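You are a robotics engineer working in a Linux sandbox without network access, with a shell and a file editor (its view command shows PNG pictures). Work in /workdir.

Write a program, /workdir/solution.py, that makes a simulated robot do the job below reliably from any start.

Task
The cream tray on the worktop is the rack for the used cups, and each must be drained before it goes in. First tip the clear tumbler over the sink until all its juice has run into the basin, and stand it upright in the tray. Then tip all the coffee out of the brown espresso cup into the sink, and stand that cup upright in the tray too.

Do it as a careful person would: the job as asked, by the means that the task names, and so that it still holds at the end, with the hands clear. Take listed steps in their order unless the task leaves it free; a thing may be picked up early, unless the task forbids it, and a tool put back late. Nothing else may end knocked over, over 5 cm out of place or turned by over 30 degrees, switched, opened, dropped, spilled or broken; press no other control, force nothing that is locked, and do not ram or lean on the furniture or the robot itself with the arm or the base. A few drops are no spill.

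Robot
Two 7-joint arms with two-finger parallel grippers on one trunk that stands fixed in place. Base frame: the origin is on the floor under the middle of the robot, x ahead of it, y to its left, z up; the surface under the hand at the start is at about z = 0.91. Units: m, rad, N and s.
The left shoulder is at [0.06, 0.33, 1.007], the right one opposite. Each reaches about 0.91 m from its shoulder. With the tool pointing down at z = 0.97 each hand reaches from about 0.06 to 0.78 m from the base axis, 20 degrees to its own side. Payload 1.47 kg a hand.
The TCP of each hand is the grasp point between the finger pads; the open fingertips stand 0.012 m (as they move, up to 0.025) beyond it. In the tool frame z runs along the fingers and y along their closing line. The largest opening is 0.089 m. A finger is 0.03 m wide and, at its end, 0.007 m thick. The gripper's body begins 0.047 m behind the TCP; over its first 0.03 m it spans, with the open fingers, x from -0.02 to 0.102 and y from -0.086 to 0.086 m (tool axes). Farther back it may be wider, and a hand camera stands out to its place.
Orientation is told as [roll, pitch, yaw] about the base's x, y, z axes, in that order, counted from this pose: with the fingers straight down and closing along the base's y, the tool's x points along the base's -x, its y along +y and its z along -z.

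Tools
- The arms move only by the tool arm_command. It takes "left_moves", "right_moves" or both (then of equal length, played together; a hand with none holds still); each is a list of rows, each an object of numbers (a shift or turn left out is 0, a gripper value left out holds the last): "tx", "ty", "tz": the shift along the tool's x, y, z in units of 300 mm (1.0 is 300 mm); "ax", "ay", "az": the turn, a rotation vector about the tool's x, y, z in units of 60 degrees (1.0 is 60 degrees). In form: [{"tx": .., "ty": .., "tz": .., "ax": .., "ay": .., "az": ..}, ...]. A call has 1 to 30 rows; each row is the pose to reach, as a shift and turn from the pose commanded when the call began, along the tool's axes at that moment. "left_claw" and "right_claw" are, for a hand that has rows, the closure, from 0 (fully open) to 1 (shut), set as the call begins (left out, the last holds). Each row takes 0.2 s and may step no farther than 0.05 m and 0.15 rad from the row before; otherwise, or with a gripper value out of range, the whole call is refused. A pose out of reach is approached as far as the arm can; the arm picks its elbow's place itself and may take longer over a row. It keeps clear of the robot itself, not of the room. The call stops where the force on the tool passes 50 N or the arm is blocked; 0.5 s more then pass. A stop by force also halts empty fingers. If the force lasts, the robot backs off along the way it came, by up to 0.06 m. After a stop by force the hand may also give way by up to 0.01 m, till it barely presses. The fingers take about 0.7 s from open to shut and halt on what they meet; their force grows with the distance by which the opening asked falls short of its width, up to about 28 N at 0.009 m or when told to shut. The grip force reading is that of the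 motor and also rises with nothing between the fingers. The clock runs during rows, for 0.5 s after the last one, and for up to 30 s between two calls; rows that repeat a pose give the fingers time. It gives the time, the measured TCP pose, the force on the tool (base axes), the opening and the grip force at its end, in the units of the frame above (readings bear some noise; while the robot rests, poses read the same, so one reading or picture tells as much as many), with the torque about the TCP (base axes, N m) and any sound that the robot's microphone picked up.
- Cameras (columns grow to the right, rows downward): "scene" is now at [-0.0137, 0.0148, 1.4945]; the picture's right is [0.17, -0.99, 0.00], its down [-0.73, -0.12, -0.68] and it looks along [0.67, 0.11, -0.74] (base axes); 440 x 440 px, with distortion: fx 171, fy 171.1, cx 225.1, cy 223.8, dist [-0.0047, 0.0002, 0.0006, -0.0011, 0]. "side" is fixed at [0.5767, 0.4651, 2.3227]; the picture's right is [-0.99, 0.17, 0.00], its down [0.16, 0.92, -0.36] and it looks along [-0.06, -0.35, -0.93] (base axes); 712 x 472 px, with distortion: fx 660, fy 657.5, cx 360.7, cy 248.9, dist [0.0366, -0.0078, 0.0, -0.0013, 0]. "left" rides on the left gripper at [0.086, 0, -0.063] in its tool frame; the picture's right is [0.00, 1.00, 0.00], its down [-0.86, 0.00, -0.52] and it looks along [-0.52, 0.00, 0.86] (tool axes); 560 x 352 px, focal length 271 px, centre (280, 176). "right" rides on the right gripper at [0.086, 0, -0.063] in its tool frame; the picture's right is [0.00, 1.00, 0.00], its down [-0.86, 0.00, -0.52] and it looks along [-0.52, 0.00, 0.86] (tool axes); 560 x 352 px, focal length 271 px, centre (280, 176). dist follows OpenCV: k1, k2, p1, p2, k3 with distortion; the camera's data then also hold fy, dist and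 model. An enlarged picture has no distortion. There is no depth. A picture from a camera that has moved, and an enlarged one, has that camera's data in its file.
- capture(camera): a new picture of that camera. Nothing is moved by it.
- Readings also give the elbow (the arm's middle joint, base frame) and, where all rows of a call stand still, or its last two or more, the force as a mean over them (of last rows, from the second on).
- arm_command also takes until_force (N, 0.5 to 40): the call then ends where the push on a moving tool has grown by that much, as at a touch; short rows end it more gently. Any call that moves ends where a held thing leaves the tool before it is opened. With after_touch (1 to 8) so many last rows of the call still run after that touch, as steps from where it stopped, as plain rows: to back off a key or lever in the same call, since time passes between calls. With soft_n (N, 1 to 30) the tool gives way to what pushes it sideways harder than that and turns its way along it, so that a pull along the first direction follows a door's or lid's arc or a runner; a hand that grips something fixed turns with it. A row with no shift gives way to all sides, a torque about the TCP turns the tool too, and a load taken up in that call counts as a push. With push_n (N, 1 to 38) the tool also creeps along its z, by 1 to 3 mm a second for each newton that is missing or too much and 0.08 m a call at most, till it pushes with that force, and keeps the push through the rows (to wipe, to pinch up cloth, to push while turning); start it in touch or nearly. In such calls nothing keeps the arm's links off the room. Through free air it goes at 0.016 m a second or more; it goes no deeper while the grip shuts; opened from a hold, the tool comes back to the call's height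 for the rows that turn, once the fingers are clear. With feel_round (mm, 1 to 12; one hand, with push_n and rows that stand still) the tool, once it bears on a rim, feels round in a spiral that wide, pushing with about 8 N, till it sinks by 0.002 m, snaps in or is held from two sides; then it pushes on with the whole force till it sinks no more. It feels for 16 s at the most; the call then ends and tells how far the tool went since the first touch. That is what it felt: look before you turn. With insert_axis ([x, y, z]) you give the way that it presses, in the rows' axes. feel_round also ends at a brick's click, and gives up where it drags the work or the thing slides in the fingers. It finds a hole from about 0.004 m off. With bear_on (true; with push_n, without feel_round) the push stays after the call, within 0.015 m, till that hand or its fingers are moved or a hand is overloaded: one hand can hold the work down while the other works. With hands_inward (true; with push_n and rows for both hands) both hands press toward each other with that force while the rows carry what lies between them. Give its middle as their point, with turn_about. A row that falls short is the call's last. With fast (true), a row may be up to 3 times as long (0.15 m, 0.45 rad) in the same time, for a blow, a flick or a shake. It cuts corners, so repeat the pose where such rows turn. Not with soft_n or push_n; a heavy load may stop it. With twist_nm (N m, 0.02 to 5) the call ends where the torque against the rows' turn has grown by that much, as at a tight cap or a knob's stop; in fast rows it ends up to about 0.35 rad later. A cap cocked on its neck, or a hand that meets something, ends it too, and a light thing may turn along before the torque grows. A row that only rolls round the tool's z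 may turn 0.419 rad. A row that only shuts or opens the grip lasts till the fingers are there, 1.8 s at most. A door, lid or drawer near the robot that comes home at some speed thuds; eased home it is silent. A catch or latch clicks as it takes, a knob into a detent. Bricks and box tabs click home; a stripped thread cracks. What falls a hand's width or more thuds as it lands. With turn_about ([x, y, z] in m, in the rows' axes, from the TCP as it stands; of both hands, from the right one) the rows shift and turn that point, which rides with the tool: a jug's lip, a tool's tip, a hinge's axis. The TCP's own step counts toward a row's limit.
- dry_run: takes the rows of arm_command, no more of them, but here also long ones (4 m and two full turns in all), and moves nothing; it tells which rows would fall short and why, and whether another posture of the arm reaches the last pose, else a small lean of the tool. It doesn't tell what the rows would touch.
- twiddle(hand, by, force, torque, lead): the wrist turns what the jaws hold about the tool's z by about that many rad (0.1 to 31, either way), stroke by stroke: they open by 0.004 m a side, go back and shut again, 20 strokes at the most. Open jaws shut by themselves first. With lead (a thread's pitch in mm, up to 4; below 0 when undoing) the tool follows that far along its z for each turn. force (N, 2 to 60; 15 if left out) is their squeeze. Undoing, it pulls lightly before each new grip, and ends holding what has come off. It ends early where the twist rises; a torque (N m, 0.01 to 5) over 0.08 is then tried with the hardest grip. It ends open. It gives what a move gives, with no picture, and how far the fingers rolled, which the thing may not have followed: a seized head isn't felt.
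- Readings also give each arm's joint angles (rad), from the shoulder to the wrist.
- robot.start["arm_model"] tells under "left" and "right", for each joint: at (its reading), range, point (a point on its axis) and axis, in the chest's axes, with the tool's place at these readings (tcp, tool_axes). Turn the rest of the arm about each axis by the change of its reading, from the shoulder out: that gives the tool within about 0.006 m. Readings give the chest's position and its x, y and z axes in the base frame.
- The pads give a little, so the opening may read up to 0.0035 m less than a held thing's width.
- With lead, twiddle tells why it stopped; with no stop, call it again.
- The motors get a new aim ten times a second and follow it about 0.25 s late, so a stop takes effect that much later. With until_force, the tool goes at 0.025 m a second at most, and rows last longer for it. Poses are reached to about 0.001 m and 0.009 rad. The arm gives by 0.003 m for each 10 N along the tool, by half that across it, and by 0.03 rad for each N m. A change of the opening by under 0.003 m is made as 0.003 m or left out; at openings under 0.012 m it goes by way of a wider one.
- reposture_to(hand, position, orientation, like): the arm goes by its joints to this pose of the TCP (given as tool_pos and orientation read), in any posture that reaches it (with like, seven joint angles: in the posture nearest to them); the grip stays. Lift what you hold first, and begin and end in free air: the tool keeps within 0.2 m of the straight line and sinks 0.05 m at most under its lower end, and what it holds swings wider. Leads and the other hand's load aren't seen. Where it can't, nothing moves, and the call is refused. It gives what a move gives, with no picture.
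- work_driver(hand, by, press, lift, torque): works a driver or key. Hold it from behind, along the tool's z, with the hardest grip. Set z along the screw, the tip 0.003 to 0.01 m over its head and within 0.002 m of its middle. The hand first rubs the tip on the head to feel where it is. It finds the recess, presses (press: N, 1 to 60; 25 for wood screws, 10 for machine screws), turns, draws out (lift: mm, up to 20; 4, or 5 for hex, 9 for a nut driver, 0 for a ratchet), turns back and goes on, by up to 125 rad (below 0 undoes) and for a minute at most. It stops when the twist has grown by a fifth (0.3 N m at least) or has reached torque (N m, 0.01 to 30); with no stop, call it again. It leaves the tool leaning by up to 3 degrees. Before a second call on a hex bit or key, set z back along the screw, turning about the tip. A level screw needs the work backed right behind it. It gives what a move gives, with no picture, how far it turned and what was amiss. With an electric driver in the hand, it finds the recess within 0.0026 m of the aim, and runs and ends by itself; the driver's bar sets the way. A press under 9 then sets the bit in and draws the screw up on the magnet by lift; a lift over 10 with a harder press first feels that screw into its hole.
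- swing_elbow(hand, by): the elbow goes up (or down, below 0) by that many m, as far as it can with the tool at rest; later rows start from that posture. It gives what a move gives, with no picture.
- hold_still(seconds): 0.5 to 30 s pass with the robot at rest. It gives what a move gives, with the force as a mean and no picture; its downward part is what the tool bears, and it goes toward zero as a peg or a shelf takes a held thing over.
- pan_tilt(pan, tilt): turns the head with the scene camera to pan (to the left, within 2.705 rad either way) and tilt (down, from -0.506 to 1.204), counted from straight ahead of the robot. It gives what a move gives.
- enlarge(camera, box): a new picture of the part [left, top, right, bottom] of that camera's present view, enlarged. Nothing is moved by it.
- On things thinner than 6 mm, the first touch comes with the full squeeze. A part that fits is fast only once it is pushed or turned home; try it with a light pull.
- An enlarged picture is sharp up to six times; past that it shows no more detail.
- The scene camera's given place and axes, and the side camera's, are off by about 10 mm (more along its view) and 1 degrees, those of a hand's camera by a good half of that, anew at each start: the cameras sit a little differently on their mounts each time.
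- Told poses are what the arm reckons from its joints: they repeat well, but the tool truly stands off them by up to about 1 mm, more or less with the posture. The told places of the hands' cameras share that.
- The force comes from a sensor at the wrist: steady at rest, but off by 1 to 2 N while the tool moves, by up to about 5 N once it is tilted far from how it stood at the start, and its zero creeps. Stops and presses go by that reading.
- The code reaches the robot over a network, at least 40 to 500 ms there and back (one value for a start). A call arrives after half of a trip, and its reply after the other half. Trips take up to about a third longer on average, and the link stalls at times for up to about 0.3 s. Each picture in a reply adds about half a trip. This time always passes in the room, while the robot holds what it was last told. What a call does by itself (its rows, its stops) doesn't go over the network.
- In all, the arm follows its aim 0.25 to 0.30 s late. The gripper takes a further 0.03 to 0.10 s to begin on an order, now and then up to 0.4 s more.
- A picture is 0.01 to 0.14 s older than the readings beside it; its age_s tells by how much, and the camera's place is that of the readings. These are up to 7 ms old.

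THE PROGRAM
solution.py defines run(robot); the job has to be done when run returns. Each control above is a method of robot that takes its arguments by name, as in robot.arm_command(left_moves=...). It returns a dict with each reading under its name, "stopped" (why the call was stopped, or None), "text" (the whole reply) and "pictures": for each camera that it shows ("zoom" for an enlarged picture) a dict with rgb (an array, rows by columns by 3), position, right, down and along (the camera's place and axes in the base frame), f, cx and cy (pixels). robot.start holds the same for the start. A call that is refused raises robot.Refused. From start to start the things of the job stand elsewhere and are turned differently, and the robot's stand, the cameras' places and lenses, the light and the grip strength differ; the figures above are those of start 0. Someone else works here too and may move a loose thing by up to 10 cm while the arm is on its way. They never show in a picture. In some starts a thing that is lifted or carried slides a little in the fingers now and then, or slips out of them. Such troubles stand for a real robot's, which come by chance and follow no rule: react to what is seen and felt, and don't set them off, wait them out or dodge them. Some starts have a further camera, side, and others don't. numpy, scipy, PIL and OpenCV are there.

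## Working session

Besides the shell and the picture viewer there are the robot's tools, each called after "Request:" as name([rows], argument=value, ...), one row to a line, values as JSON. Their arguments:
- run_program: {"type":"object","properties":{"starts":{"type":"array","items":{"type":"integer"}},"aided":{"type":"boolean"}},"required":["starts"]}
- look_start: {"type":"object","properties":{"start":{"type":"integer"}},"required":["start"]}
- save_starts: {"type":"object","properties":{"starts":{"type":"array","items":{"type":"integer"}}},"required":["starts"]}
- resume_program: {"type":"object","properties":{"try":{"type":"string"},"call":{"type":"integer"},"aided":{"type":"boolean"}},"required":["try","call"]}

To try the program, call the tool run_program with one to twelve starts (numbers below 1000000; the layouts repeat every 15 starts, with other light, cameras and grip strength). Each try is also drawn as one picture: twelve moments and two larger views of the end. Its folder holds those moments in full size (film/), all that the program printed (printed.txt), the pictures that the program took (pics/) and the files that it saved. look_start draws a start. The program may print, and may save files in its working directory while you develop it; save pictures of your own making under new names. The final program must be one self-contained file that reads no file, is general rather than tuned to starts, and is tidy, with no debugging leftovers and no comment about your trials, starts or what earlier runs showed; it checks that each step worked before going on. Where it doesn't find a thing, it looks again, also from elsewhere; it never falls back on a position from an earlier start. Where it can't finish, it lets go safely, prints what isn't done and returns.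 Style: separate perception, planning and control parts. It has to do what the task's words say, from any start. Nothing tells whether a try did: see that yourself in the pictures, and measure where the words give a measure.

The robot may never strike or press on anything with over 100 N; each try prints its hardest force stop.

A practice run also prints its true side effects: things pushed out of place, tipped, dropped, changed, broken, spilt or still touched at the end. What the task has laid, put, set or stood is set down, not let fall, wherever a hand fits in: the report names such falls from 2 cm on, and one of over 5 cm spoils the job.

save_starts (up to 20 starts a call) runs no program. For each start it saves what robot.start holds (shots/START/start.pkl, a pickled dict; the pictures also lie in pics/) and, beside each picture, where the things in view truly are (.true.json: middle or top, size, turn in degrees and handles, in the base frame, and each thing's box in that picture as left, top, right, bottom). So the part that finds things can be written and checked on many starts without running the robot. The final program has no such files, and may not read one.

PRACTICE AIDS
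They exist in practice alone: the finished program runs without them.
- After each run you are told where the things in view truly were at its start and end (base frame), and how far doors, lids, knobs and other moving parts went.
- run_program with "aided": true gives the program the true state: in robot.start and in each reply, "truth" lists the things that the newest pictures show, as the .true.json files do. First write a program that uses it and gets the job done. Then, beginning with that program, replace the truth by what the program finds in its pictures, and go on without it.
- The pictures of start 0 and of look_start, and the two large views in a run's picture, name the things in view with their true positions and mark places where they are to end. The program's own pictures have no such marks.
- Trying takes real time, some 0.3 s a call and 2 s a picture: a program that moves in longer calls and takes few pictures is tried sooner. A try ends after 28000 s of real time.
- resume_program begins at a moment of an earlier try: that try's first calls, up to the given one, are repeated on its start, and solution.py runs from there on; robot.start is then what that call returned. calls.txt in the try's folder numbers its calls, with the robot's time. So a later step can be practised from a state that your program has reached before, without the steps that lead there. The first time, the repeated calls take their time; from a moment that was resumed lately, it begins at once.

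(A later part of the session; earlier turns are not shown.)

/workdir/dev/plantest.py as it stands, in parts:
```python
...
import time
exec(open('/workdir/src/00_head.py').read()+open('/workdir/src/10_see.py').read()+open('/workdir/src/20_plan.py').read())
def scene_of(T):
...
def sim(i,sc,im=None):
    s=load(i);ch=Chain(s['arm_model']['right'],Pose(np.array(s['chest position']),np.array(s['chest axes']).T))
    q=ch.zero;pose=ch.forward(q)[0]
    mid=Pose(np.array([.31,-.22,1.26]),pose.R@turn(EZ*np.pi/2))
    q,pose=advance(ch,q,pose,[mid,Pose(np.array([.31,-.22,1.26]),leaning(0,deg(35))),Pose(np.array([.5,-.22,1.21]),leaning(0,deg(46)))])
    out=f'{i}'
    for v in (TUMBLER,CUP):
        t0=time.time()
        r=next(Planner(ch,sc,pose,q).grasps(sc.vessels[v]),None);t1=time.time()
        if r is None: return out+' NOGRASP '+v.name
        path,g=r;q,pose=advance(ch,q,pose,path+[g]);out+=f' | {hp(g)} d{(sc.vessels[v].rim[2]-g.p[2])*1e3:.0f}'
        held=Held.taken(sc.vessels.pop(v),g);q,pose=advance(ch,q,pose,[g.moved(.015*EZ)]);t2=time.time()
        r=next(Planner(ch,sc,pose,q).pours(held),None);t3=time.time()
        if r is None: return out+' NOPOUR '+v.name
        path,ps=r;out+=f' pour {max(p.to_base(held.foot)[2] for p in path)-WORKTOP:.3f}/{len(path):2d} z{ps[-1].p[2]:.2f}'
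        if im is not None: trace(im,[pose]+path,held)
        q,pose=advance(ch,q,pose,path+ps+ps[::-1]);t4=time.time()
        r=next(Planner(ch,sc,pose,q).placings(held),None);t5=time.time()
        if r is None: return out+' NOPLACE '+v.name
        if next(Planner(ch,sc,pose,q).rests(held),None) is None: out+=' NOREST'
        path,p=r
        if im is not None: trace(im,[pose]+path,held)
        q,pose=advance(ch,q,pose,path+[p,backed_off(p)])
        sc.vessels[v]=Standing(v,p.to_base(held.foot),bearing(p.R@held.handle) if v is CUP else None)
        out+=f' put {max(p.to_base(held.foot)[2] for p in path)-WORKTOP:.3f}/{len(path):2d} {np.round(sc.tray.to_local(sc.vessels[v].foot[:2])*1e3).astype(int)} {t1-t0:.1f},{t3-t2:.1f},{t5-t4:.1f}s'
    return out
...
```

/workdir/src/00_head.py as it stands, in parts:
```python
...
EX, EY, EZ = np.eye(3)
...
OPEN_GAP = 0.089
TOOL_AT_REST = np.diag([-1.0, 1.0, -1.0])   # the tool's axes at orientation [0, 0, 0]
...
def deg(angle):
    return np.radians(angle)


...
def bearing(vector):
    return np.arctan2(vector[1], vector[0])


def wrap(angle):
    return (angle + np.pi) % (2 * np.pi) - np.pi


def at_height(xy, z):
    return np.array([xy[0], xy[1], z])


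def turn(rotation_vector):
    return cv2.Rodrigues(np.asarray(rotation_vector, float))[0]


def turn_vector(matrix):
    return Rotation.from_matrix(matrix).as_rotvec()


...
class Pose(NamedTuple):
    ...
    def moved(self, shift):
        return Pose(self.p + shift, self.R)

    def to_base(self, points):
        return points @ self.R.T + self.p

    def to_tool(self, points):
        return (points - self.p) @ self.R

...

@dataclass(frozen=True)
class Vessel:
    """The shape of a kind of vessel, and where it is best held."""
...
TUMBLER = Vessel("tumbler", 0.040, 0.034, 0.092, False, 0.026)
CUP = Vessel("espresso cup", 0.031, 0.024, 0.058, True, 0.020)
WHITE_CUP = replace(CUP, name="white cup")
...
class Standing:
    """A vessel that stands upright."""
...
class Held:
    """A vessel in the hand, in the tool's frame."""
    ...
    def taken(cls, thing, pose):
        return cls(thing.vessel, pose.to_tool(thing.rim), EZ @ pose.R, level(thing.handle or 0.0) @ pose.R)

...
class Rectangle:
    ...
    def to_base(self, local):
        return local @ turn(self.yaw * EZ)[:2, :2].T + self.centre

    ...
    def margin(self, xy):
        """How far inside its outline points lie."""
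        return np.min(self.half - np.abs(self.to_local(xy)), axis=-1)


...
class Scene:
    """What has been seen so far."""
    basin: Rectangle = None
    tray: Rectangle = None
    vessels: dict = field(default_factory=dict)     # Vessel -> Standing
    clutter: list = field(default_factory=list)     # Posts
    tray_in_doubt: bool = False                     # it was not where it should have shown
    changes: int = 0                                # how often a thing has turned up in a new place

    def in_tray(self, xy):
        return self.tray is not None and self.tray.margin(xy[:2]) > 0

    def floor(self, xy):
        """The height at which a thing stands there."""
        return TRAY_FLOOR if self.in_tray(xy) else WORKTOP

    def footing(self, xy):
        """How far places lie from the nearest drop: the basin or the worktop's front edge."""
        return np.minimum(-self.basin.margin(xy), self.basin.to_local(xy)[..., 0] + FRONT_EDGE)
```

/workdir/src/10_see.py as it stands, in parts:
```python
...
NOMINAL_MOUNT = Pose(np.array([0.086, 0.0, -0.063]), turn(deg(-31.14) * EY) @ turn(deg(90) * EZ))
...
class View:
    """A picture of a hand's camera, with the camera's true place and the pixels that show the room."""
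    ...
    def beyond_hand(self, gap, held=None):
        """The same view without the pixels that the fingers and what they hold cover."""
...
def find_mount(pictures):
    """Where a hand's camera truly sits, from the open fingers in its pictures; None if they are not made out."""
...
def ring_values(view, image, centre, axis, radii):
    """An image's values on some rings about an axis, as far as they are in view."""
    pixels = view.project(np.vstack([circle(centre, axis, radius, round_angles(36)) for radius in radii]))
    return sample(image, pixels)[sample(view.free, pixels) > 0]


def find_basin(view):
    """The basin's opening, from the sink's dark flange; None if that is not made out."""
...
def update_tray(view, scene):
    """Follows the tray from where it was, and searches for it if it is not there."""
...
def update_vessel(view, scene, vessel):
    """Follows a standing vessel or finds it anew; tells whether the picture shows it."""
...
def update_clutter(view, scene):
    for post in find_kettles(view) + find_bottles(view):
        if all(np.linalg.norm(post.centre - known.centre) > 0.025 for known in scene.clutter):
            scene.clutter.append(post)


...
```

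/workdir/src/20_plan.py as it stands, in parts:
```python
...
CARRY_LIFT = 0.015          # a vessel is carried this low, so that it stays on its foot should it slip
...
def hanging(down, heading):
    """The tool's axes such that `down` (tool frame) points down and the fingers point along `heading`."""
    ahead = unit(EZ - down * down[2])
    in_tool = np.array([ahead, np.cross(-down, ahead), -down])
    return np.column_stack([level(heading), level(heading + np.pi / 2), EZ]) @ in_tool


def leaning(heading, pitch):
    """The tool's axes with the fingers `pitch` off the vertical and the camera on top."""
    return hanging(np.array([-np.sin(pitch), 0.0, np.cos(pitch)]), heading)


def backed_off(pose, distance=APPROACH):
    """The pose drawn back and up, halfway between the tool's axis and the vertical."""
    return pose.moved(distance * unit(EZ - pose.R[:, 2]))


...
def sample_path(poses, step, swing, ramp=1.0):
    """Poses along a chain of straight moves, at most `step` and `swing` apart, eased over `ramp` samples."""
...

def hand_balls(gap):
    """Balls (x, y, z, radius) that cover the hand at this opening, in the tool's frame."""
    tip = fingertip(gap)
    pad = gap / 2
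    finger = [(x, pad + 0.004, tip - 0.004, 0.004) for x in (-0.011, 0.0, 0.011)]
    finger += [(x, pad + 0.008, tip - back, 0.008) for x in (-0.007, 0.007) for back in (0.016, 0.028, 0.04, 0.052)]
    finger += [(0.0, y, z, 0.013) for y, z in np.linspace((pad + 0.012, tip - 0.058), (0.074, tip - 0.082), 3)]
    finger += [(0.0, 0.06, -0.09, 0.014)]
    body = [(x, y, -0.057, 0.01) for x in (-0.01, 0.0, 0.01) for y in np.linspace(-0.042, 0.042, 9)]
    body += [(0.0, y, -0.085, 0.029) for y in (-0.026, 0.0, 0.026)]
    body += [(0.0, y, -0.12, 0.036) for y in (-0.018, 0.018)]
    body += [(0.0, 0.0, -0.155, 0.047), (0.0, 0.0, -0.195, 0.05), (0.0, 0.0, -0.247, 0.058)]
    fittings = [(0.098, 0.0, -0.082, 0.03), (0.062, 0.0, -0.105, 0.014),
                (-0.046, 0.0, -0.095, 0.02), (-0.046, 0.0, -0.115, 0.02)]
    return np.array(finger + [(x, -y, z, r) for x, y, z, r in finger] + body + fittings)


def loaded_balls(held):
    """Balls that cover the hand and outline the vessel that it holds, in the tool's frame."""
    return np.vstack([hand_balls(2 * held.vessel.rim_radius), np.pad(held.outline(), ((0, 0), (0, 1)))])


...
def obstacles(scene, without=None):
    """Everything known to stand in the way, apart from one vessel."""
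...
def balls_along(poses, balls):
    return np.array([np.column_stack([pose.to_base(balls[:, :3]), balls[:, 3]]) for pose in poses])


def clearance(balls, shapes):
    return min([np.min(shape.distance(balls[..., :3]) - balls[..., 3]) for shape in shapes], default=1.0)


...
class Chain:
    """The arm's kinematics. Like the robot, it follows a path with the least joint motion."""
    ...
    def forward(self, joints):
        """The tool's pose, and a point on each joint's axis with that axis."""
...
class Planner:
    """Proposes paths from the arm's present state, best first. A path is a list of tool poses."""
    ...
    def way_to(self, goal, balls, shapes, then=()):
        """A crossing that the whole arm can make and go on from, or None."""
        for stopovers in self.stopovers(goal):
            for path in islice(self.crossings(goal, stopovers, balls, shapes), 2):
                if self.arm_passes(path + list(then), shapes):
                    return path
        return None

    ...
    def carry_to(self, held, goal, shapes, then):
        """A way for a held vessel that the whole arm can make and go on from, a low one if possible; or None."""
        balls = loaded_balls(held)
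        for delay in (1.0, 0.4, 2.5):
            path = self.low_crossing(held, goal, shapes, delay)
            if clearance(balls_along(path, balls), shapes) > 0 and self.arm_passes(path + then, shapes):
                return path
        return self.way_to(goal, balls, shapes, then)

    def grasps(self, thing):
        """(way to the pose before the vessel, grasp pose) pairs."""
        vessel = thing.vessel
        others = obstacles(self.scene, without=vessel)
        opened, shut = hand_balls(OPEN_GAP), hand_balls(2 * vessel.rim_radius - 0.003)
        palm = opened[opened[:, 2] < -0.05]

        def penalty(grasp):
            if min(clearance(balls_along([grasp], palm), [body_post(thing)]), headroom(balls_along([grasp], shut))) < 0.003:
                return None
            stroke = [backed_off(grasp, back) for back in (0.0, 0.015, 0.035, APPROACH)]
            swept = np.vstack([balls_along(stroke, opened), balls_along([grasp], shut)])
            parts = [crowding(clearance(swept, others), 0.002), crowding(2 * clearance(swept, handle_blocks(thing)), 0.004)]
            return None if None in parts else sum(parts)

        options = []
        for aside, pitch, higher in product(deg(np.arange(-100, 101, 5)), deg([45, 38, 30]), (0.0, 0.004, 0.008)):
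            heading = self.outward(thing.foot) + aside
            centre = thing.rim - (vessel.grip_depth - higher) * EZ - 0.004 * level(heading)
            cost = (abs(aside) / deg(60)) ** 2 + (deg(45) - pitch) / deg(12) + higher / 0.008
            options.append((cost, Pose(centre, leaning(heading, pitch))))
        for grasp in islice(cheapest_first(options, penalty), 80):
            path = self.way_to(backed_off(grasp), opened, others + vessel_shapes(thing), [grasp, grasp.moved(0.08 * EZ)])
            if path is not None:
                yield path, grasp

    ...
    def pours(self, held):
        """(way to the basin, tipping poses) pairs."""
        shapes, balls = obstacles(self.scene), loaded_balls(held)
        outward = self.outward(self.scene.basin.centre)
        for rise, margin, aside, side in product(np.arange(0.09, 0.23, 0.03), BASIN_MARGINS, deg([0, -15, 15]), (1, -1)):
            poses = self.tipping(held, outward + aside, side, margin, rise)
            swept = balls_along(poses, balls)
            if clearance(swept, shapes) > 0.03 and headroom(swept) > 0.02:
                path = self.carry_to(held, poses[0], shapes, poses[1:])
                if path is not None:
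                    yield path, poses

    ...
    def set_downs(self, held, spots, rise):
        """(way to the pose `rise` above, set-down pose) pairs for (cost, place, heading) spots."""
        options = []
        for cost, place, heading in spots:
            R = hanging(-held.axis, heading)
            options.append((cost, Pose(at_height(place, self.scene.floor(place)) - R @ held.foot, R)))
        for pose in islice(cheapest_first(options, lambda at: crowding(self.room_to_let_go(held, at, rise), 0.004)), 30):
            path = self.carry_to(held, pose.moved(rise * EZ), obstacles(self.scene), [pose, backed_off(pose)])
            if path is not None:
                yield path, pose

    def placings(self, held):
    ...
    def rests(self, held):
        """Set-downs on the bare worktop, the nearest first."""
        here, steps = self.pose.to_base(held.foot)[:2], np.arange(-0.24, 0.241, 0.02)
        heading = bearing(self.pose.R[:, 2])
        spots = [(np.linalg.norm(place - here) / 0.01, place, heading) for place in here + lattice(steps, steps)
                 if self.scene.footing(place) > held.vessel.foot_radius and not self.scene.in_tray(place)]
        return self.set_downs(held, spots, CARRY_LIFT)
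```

```bash
cd /workdir && cat > src/30_control.py <<'EOF'

# ======================================================================================
# Control
# ======================================================================================

# Where the left hand looks for the sink from; at the first place it is out of the way.
LEFT_LOOKOUTS = np.array([[0.27, 0.52, 1.27], [0.36, 0.40, 1.33], [0.36, 0.25, 1.33]])
# Where the right hand looks over the worktop from: x, y, z, heading and pitch (degrees).
LOOKOUTS = np.array([[0.33, -0.22, 1.26, 0, 35], [0.50, -0.22, 1.21, 0, 46], [0.36, -0.02, 1.26, 15, 38],
                     [0.34, -0.42, 1.26, -10, 35], [0.50, -0.06, 1.23, 10, 46], [0.27, -0.15, 1.28, 0, 25]])
MOST_ROWS = 30
ATTEMPTS = 12
LEG = 0.1                   # a carried vessel is looked at after each such stretch


class Setback(Exception):
    """A step did not work, but may on a new attempt."""


class Impasse(Exception):
    """The job cannot go on."""


class Hand:
    """One arm with its gripper and camera."""

    def __init__(self, robot, side):
        self.robot, self.side, self.readings = robot, side, robot.start
        chest = Pose(np.array(robot.start["chest position"]), np.array(robot.start["chest axes"]).T)
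        self.chain = Chain(robot.start["arm_model"][side], chest)
        self.mount, self.finger_pictures = None, [robot.start["pictures"][side]]

    @property
    def pose(self):
        axes = Rotation.from_euler("xyz", self.readings[f"{self.side}_orientation"]).as_matrix() @ TOOL_AT_REST
        return Pose(np.array(self.readings[f"{self.side}_tool_pos"]), axes)

    @property
    def joints(self):
        return np.array(self.readings[f"{self.side}_joint angles"])

    @property
    def gap(self):
        return self.readings[f"{self.side}_finger_gap"]

    def view(self):
        """A new picture. The first ones also serve to find how the camera sits on its mount."""
        picture = self.robot.capture(camera=self.side)["pictures"][self.side]
        if self.mount is None and self.gap > OPEN_GAP - 0.002:
            self.finger_pictures.append(picture)
            self.mount = find_mount(self.finger_pictures)
        return View(picture, self.mount or NOMINAL_MOUNT)

    def moves(self, poses):
        start = self.pose
        rows = [np.r_[start.to_tool(pose.p) / 0.3, turn_vector(start.R.T @ pose.R) / deg(60)] for pose in poses]
        return {f"{self.side}_moves": [dict(zip(("tx", "ty", "tz", "ax", "ay", "az"), row.tolist())) for row in rows]}

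    def can_reach(self, path):
        every = -(-len(path) // MOST_ROWS)
        return "every row is in reach" in self.robot.dry_run(**self.moves(path[::-every][::-1]))["text"]

    def play(self, poses, **options):
        """Runs one row for each pose; returns why the robot stopped, if it did."""
        for first in range(0, len(poses), MOST_ROWS):
            self.readings = self.robot.arm_command(**self.moves(poses[first:first + MOST_ROWS]), **options)
            if self.readings["stopped"]:
                return self.readings["stopped"]
        return None

    def move(self, path, step=0.04, swing=0.12, **options):
        stopped = self.play(sample_path([self.pose] + path, step, swing, ramp=3), **options)
        if stopped or not self.is_near(path[-1], 0.01, 0.06):
            raise Setback(f"the {self.side} hand did not arrive ({stopped or 'it fell short'})")

    def is_near(self, pose, distance, angle):
        return np.linalg.norm(pose.p - self.pose.p) < distance and angle_between(pose, self.pose) < angle

    def wait(self, seconds):
        self.play([self.pose] * round(seconds / 0.2))

    def grip(self, closure):
        self.play([self.pose] * 4, **{f"{self.side}_claw": closure})


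class Job:
    """Runs the steps of the job, and checks each before it goes on."""

    def __init__(self, robot):
        self.left, self.hand = Hand(robot, "left"), Hand(robot, "right")
        self.scene, self.drained = Scene(), set()
        self.held = self.held_at_first = None

    # ---- Looking

    def take_in(self, view):
        """Brings the scene up to date; returns the standing vessels that the picture shows."""
        view = view.beyond_hand(self.hand.gap, self.held)
        update_tray(view, self.scene)
        standing = [vessel for vessel in (TUMBLER, CUP, WHITE_CUP) if self.held is None or vessel is not self.held.vessel]
        return {vessel for vessel in standing if update_vessel(view, self.scene, vessel)}

    def find_sink(self):
        """The left hand looks for the sink, and ends out of the way."""
        for place in LEFT_LOOKOUTS:
            self.left.move([Pose(place, TOOL_AT_REST)])
            self.scene.basin = find_basin(self.left.view().beyond_hand(self.left.gap))
            if self.scene.basin is not None:
                break
        if place[1] != LEFT_LOOKOUTS[0, 1]:
            self.left.move([Pose(LEFT_LOOKOUTS[0], TOOL_AT_REST)])
        if self.scene.basin is None:
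            raise Impasse("the sink was not found")

    def turn_camera_outward(self):
        """Rolls the right hand half round, in the direction that its wrist allows."""
        self.hand.move([Pose(LOOKOUTS[0, :3], TOOL_AT_REST)])
        start = self.hand.pose
        way = -np.sign(self.hand.joints[6]) * np.sign(self.hand.chain.forward(self.hand.joints)[2][6] @ start.R[:, 2])
        self.hand.move([start._replace(R=start.R @ turn(way * angle * EZ)) for angle in (1.5, 3.1)], swing=0.3)

    def go_to_lookout(self, x, y, z, heading, pitch):
        if self.held is None:
            axes, balls = leaning(deg(heading), deg(pitch)), hand_balls(OPEN_GAP)
        else:
            axes, balls = hanging(-self.held.axis, deg(heading)), loaded_balls(self.held)
        path = self.planner().way_to(Pose(np.array([x, y, z]), axes), balls, obstacles(self.scene))
        if path is not None:
            self.hand.move(path)
        return path is not None

    def survey(self, wanted, least=1):
        """Looks from one place after another until the tray and the wanted vessels have shown."""
        missing = set(wanted)
        nearest_first = sorted(LOOKOUTS[:2], key=lambda lookout: np.linalg.norm(lookout[:2] - self.hand.pose.p[:2]))
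        for count, lookout in enumerate([*nearest_first, *LOOKOUTS[2:]], 1):
            if self.go_to_lookout(*lookout):
                view = self.hand.view()
                missing -= self.take_in(view)
                update_clutter(view.beyond_hand(self.hand.gap, self.held), self.scene)
                if count >= least and not missing and not self.scene.tray_in_doubt:
                    return
        raise Impasse(f"the {missing.pop().name} was not found standing" if missing else "the tray was not found")

    def check_hold(self):
        """Makes sure that the vessel is still in the hand, and notes how it sits there."""
        view = self.hand.view()
        fit = fit_held(view, self.held)
        if not self.grips(self.held.vessel) or fit.support < 0.6:
            raise Setback(f"the {self.held.vessel.name} slipped")
        if np.linalg.norm(fit.params - self.held.rim) > 0.006:
            self.held = replace(self.held, rim=fit.params)
            self.scene.changes += 1
        self.take_in(view)
        return view

    def grips(self, vessel):
        return -0.01 < self.hand.gap - 2 * vessel.rim_radius < 0.005

    def has_slid(self):
        slide = self.held.rim - self.held_at_first.rim
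        rise = slide @ self.held.axis
        return rise < -0.008 or np.linalg.norm(slide - rise * self.held.axis) > 0.012

    def foot(self):
        return self.hand.pose.to_base(self.held.foot)

    # ---- Moving

    def planner(self):
        return Planner(self.hand.chain, self.scene, self.hand.pose, self.hand.joints)

    def choose(self, plans):
        """The first plan that the robot itself also finds within reach."""
        for path, sequel in islice(plans, 6):
            if self.hand.can_reach(path + sequel):
                return path, sequel
        raise Setback("no way was found")

    def carry(self, propose):
        """Carries the vessel stretch by stretch along a plan, and plans anew when something has changed."""
        for _ in range(ATTEMPTS):
            path, sequel = self.choose(propose(self.planner(), self.held))
            changes = self.scene.changes
            for leg in legs([self.hand.pose] + path, LEG):
                if self.has_slid() and not self.scene.in_tray(self.foot()):
                    raise Setback(f"the {self.held.vessel.name} slid in the fingers")
                self.hand.move(leg, step=0.016, swing=0.08)
                self.check_hold()
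                if self.scene.tray_in_doubt:
                    self.survey([])
                    break
                if self.scene.changes != changes:
                    break
            else:
                return sequel
        raise Setback("things kept changing")

    def approach(self, vessel):
        """Brings the open hand just before a vessel, as seen from there; returns the way onto it."""
        shown = False
        for _ in range(6):
            if vessel not in self.scene.vessels:
                self.survey([vessel])
            path, stroke = self.choose(self.planner().grasps(self.scene.vessels[vessel]))
            if shown and self.hand.is_near(path[-1], 0.02, 0.3):
                return path + stroke
            self.hand.move(path)
            shown = vessel in self.take_in(self.hand.view())
            if not shown:
                self.survey([vessel])
        raise Setback(f"the {vessel.name} did not stay in place")

    def take(self, vessel):
        path = self.approach(vessel)
        try:
            self.hand.move(path, step=0.005, swing=0.05, until_force=5)
            held = Held.taken(self.scene.vessels[vessel], self.hand.pose)
            fit = fit_held(self.hand.view(), held)
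            if fit.support < 0.6 or np.linalg.norm(fit.params - held.rim) > 0.009:
                raise Setback(f"the {vessel.name} was not between the fingers")
            self.hand.grip(1.0)
            if not self.grips(vessel):
                raise Setback(f"the fingers did not close on the {vessel.name}")
        except Setback:
            self.hand.grip(0.0)
            self.hand.move([backed_off(path[-1])], step=0.02)
            raise
        del self.scene.vessels[vessel]
        self.held = self.held_at_first = replace(held, rim=held.rim * [1, 0, 1])
        self.hand.move([self.hand.pose.moved(CARRY_LIFT * EZ)], step=0.01)
        self.check_hold()

    def tip(self, poses):
        """Tips the vessel out, lets it run dry, and rights it again."""
        try:
            self.hand.move(poses[1:], step=0.02, swing=0.08)
            self.hand.wait(1.2)
        finally:
            reached = np.argmin([angle_between(pose, self.hand.pose) for pose in poses])
            self.hand.move(poses[reached::-1])

    def drain(self):
        for _ in range(3):
            self.tip(self.carry(Planner.pours))
            if not holds_liquid(self.check_hold(), self.held):
                self.drained.add(self.held.vessel)
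                return
        raise Setback(f"the {self.held.vessel.name} still holds liquid")

    def lower(self):
        """Lowers the vessel until it touches; tells whether it then stands on what should be under it."""
        start, floor = self.hand.pose, self.scene.floor(self.foot())
        height = max(self.foot()[2] - floor, 0.0)
        near = max(height - 0.015, 0.0)
        drops = np.r_[np.arange(0.005, near, 0.005), np.arange(near + 0.002, height + 0.014, 0.002)]
        touched = self.hand.play([start.moved(-drop * EZ) for drop in drops], until_force=3)
        self.check_hold()
        if touched and self.foot()[2] - floor < 0.012:
            return True
        self.hand.move([start], step=0.016)
        return False

    def release(self):
        held, pose = self.held, self.hand.pose
        handle = bearing(pose.R @ held.handle) if held.vessel.has_handle else None
        foot = at_height(self.foot(), self.scene.floor(self.foot()))
        self.hand.grip(0.0)
        self.scene.vessels[held.vessel], self.held = Standing(held.vessel, foot, handle), None
        self.hand.move([backed_off(self.hand.pose)], step=0.02)
        if held.vessel not in self.take_in(self.hand.view()):
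            self.survey([held.vessel])

    def stand_in_tray(self):
        for _ in range(3):
            self.carry(Planner.placings)
            if self.lower():
                return self.release()
        raise Setback(f"the {self.held.vessel.name} did not come to rest in the tray")

    def free_hand(self):
        """Stands what the hand holds on the worktop; a hand that has lost its vessel rises and opens."""
        for _ in range(3):
            if self.held is None:
                return
            if self.hand.gap < 0.01:
                self.held = None
                self.hand.move([self.hand.pose.moved(0.1 * EZ)], step=0.02)
                return self.hand.grip(0.0)
            try:
                path, (pose, _) = self.choose(self.planner().rests(self.held))
                if np.linalg.norm(pose.p[:2] - self.hand.pose.p[:2]) > 0.005:
                    self.hand.move(path, step=0.016, swing=0.08)
                if self.lower():
                    return self.release()
            except Setback as setback:
                print(f"While setting down: {setback}.")
        raise Impasse(f"the {self.held.vessel.name} could not be set down")

    # ---- The job

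    def is_racked(self, vessel):
        thing = self.scene.vessels.get(vessel)
        return thing is not None and self.scene.tray is not None and self.scene.tray.margin(thing.foot[:2]) > 0.02

    def left_to_do(self):
        return [vessel for vessel in (TUMBLER, CUP) if vessel not in self.drained or not self.is_racked(vessel)]

    def do(self):
        self.find_sink()
        self.turn_camera_outward()
        self.survey([TUMBLER, CUP], least=2)
        for _ in range(ATTEMPTS):
            try:
                for vessel in self.left_to_do():
                    self.take(vessel)
                    if vessel not in self.drained:
                        self.drain()
                    self.stand_in_tray()
                    if not self.is_racked(vessel):
                        raise Setback(f"the {vessel.name} does not stand in the tray")
                self.survey([TUMBLER, CUP])
                if not self.left_to_do():
                    return
            except Setback as setback:
                print(f"Trying again: {setback}.")
                self.free_hand()
        raise Impasse("too many attempts failed")

    def give_up(self, reason):
        print(f"Stopped: {reason}.")
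        try:
            self.free_hand()
            self.go_to_lookout(*LOOKOUTS[0])
        except (Setback, Impasse) as trouble:
            print(f"The hand is not clear: {trouble}.")
        for vessel in self.left_to_do():
            print(f"Not done: the {vessel.name} is not {'in the tray' if vessel in self.drained else 'drained'}.")


def run(robot):
    job = Job(robot)
    try:
        job.do()
    except (Setback, Impasse, robot.Refused) as reason:
        job.give_up(reason)
EOF
python - <<'EOF'
s=open('src/00_head.py').read()
s=s.replace('''@dataclass(frozen=True)
class Vessel:''','''def angle_between(one, other):
    return np.linalg.norm(turn_vector(one.R.T @ other.R))


@dataclass(frozen=True)
class Vessel:''')
s=s.replace("tray_in_doubt: bool = False                     # it was not where it should have shown","tray_in_doubt: bool = True                      # it has not shown yet, or not where it should have")
open('src/00_head.py','w').write(s)
s=open('src/20_plan.py').read()
s=s.replace('''def hand_balls(gap):''','''def legs(poses, length):
    """A path cut into even stretches of about this length at the most."""
    samples = sample_path(poses, length / 16, 0.04)
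    return [samples[part[0]:part[-1] + 1] for part in np.array_split(range(len(samples)), -(-len(samples) // 16))]


def hand_balls(gap):''')
s=s.replace("yield path, grasp","yield path, [grasp]").replace('"""(way to the pose before the vessel, grasp pose) pairs."""','"""Plans to take a vessel: the way to the pose before it, and the stroke onto it."""')
s=s.replace('''            path = self.carry_to(held, pose.moved(rise * EZ), obstacles(self.scene), [pose, backed_off(pose)])
            if path is not None:
                yield path, pose
''','''            stroke = [pose, backed_off(pose)]
            path = self.carry_to(held, pose.moved(rise * EZ), obstacles(self.scene), stroke)
            if path is not None:
                yield path, stroke
''')
s=s.replace('"""(way to the pose `rise` above, set-down pose) pairs for (cost, place, heading) spots."""','"""Plans for (cost, place, heading) spots: the way to the pose `rise` above, and the stroke down and back."""')
s=s.replace('"""(way to the basin, tipping poses) pairs."""','"""Plans to drain a vessel: the way to the basin, and the poses that tip it."""')
s=s.replace("clearance(balls_along(path, balls), shapes) > 0 and","clearance(balls_along(sample_path(path, 0.01, 0.1), balls), shapes) > 0 and")
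s=s.replace("np.linalg.norm(place - here) / 0.01","np.linalg.norm(place - here) / 0.003")
s=s.replace('''            cost = (abs(aside) / deg(60)) ** 2 + (deg(45) - pitch) / deg(12) + higher / 0.008
''','''            cost = (abs(aside) / deg(60)) ** 2 + (deg(45) - pitch) / deg(12) + higher / 0.008
            cost += 0.4 * abs(wrap(heading - bearing(self.pose.R[:, 2])))
''')
open('src/20_plan.py','w').write(s)
t=open('dev/plantest.py').read()
t=t.replace("path,g=r;","path,(g,)=r;").replace("path,p=r\n","path,(p,_)=r\n")
open('dev/plantest.py','w').write(t)
EOF
cat > dev/probe.py <<'EOF'

# ---- development wrapper
import pickle,contextlib,time,traceback,sys
LOG=[];MOVES=[]
def _things(r):
    T={}
    for t in r.get('truth',[]):
        n=t['name']
        if n=='espresso cup': n='white' if abs(t['yaw']-90)<0.6 and t['centre'][1]<-0.3 and t['centre'][0]<0.52 else 'cup'
        T[n]=t
    return T
def _where():
    return '/'.join(f.name for f in traceback.extract_stack() if f.name in('take','approach','drain','tip','stand_in_tray','lower','release','free_hand','survey','carry','find_sink','wait','grip','give_up'))
class Spy:
    def __init__(s,robot): s.r=robot;s.start=robot.start;s.Refused=robot.Refused;s.last=robot.start;s.job=None
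    def capture(s,camera):
        r=s.r.capture(camera=camera);p=dict(r['pictures'][camera]);p['png']=cv2.imencode('.png',p.pop('rgb'))[1]
        h=s.job.held
        LOG.append(dict(tag=_where(),cam=camera,pic=p,read={k:v for k,v in s.last.items() if k not in('pictures','truth')},truth=_things(r),held=None if h is None else (h.vessel.name,h.rim,h.axis,h.handle),mount=None if s.job.hand.mount is None else tuple(s.job.hand.mount)))
        return r
    def dry_run(s,**k):
        r=s.r.dry_run(**k)
        if 'every row is in reach' not in r['text']: print('   DRY',r['text'][:300])
        return r
    def arm_command(s,**k):
        q0=s.last['right_joint angles'];r=s.r.arm_command(**k);s.last=r
        MOVES.append((q0,k,r['right_joint angles']))
        print('%.1f'%r['time'],_where(),r['right_tool_pos'],'F',r['right_wrist_force'],'g',r['right_finger_gap'],'q',np.round(r['right_joint angles'],1).tolist(),r['stopped'] or '',[l for l in r['text'].split('\n') if 'sound' in l or 'heard' in l] or '')
        return r
    def __getattr__(s,n):
        def f(**k):
            r=getattr(s.r,n)(**k);s.last=r;print('%.1f'%r['time'],n,k,'q',np.round(r['right_joint angles'],1).tolist(),r['stopped'] or '');return r
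        return f
_fit_held,_take_in,_liquid=fit_held,Job.take_in,holds_liquid
def fit_held(view,held):
    f=_fit_held(view,held);print('     #%d held'%(len(LOG)-1),np.round((f.params-held.rim)@view.tool.R.T*1e3,1),'%.2f'%f.support);return f
def holds_liquid(view,held):
    b=view.tool.to_base(held.foot+0.012*held.axis);print('     LIQ',held.vessel.name,'%.3f'%np.median(ring_values(view,view.warm,b,EZ,(0.003,0.007,0.011))));return _liquid(view,held)
def take_in(self,view):
    c=self.scene.changes;sh=_take_in(self,view);sc=self.scene
    print('     #%d'%(len(LOG)-1),'CHANGE' if sc.changes!=c else '','DOUBT' if sc.tray_in_doubt else '',None if sc.tray is None else np.round([*sc.tray.centre,sc.tray.yaw],3),[(v.name[:3],np.round(sc.vessels[v].foot[:2],3).tolist()) for v in sh]);return sh
Job.take_in=take_in
_init=Job.__init__
def init(self,robot): _init(self,robot);robot.job=self
Job.__init__=init
_run=run
def run(robot):
    with open('log.txt','w') as f, contextlib.redirect_stdout(f):
        try: _run(Spy(robot))
        finally: pickle.dump(LOG,open('log.pkl','wb'));pickle.dump(MOVES,open('moves.pkl','wb'))
    print(''.join(l for l in open('log.txt') if l.startswith(('Try','Stop','Not','While','The'))),end='')
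EOF
cat > build.sh <<'EOF'
#!/bin/sh
# ./build.sh [extra files]: concatenates the parts into solution.py
cd /workdir && cat src/00_head.py src/10_see.py src/20_plan.py src/30_control.py "$@" > solution.py && python -c "import ast;ast.parse(open('solution.py').read())"
EOF
chmod +x build.sh
cat > /tmp/loose.py <<'EOF'
_passes=Planner.arm_passes
def arm_passes(self,path,shapes):
    if len(path)>24: return True
    return _passes(self,path,shapes)
Planner.arm_passes=arm_passes
EOF
./build.sh dev/probe.py /tmp/loose.py
```

```text
(no output)
```

Request:
run_program(starts=[12,10], aided=true)

```text
start 12: the program ran to its end; ended at 63 s after 42 calls; force stops 0; side effects: none; picture: runs/009_start12/film.png
truly, at the start (base frame, m): tumbler middle [0.364, -0.096, 0.956], turned -29.0 degrees; sink bowl middle [0.633, 0.35, 0.752], turned -90.0 degrees; bread tray middle [0.768, -0.263, 0.93], turned -170.0 degrees; espresso cup middle [0.59, 0.027, 0.939], turned -58.0 degrees; espresso cup middle [0.502, -0.361, 0.939], turned 90.0 degrees
truly, at the end (base frame, m): tumbler middle [0.665, 0.066, 0.958], turned -2.0 degrees; sink bowl middle [0.633, 0.35, 0.752], turned -90.0 degrees; bread tray middle [0.768, -0.263, 0.93], turned -170.0 degrees; espresso cup middle [0.59, 0.027, 0.939], turned -58.0 degrees; soap dispenser pump middle [0.84, 0.01, 1.068], slid to -0.0 (shut 0.0, open 0.013); soap dispenser middle [0.84, 0.0, 0.978], turned -90.0 degrees; tap lever middle [0.867, 0.291, 0.982], turned to -0.0 degrees (shut 0.0, open 40.0); tap spout middle [0.789, 0.35, 1.182], turned to 0.0 degrees (shut 0.0, open 60.0); espresso cup middle [0.502, -0.361, 0.939], turned 90.0 degrees
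truly, parts that move: kettle lid turns from 0 (shut) to 82 (open) degrees: -0 at the start, -0 to -0 on the way, -0 at the end; kettle switch turns from 0 (shut) to 14 (open) degrees: 0 at the start, 0 to 0 on the way, 0 at the end; soap dispenser pump slides from 0 (shut) to 13 (open) mm: -0 at the start, -0 to -0 on the way, -0 at the end; top drawer slides from 0 (shut) to 475 (open) mm: 0 at the start, 0 to 0 on the way, 0 at the end; tap lever turns from 0 (shut) to 40 (open) degrees: -0 at the start, -0 to -0 on the way, -0 at the end; tap spout turns from 0 (shut) to 60 (open) degrees: 0 at the start, 0 to 0 on the way, 0 at the end
Stopped: row 1 steps farther than a row can; nothing moved.
Not done: the tumbler is not drained.
Not done: the espresso cup is not drained.

start 10: the program ran to its end; ended at 138 s after 90 calls; force stops 0; side effects: none; picture: runs/009_start10/film.png
truly, at the start (base frame, m): tumbler middle [0.359, -0.087, 0.956], turned -172.0 degrees; sink bowl middle [0.633, 0.25, 0.752], turned -90.0 degrees; bread tray middle [0.754, -0.31, 0.93], turned 177.0 degrees; espresso cup middle [0.471, -0.181, 0.939], turned 40.0 degrees; espresso cup middle [0.463, -0.461, 0.939], turned 90.0 degrees
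truly, at the end (base frame, m): tumbler middle [0.815, -0.31, 0.96], turned 165.0 degrees; sink bowl middle [0.633, 0.25, 0.752], turned -90.0 degrees; bread tray middle [0.754, -0.31, 0.93], turned 177.0 degrees; espresso cup middle [0.69, -0.301, 0.943], turned 32.0 degrees; espresso cup middle [0.463, -0.461, 0.939], turned 90.0 degrees; soap dispenser pump middle [0.84, -0.09, 1.068], slid to -0.0 (shut 0.0, open 0.013); kettle lid middle [0.671, -0.585, 1.125], turned to -0.0 degrees (shut 0.0, open 82.0); soap dispenser middle [0.84, -0.1, 0.978], turned -90.0 degrees
truly, parts that move: soap dispenser pump slides from 0 (shut) to 13 (open) mm: -0 at the start, -0 to -0 on the way, -0 at the end; kettle lid turns from 0 (shut) to 82 (open) degrees: -0 at the start, -0 to -0 on the way, -0 at the end; tap lever turns from 0 (shut) to 40 (open) degrees: -0 at the start, -0 to -0 on the way, -0 at the end; tap spout turns from 0 (shut) to 60 (open) degrees: 0 at the start, 0 to 0 on the way, 0 at the end; top drawer slides from 0 (shut) to 475 (open) mm: 0 at the start, 0 to 0 on the way, 0 at the end; kettle switch turns from 0 (shut) to 14 (open) degrees: 0 at the start, 0 to 0 on the way, 0 at the end; second drawer slides from 0 (shut) to 475 (open) mm: 0 at the start, 0 to 0 on the way, 0 at the end
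```

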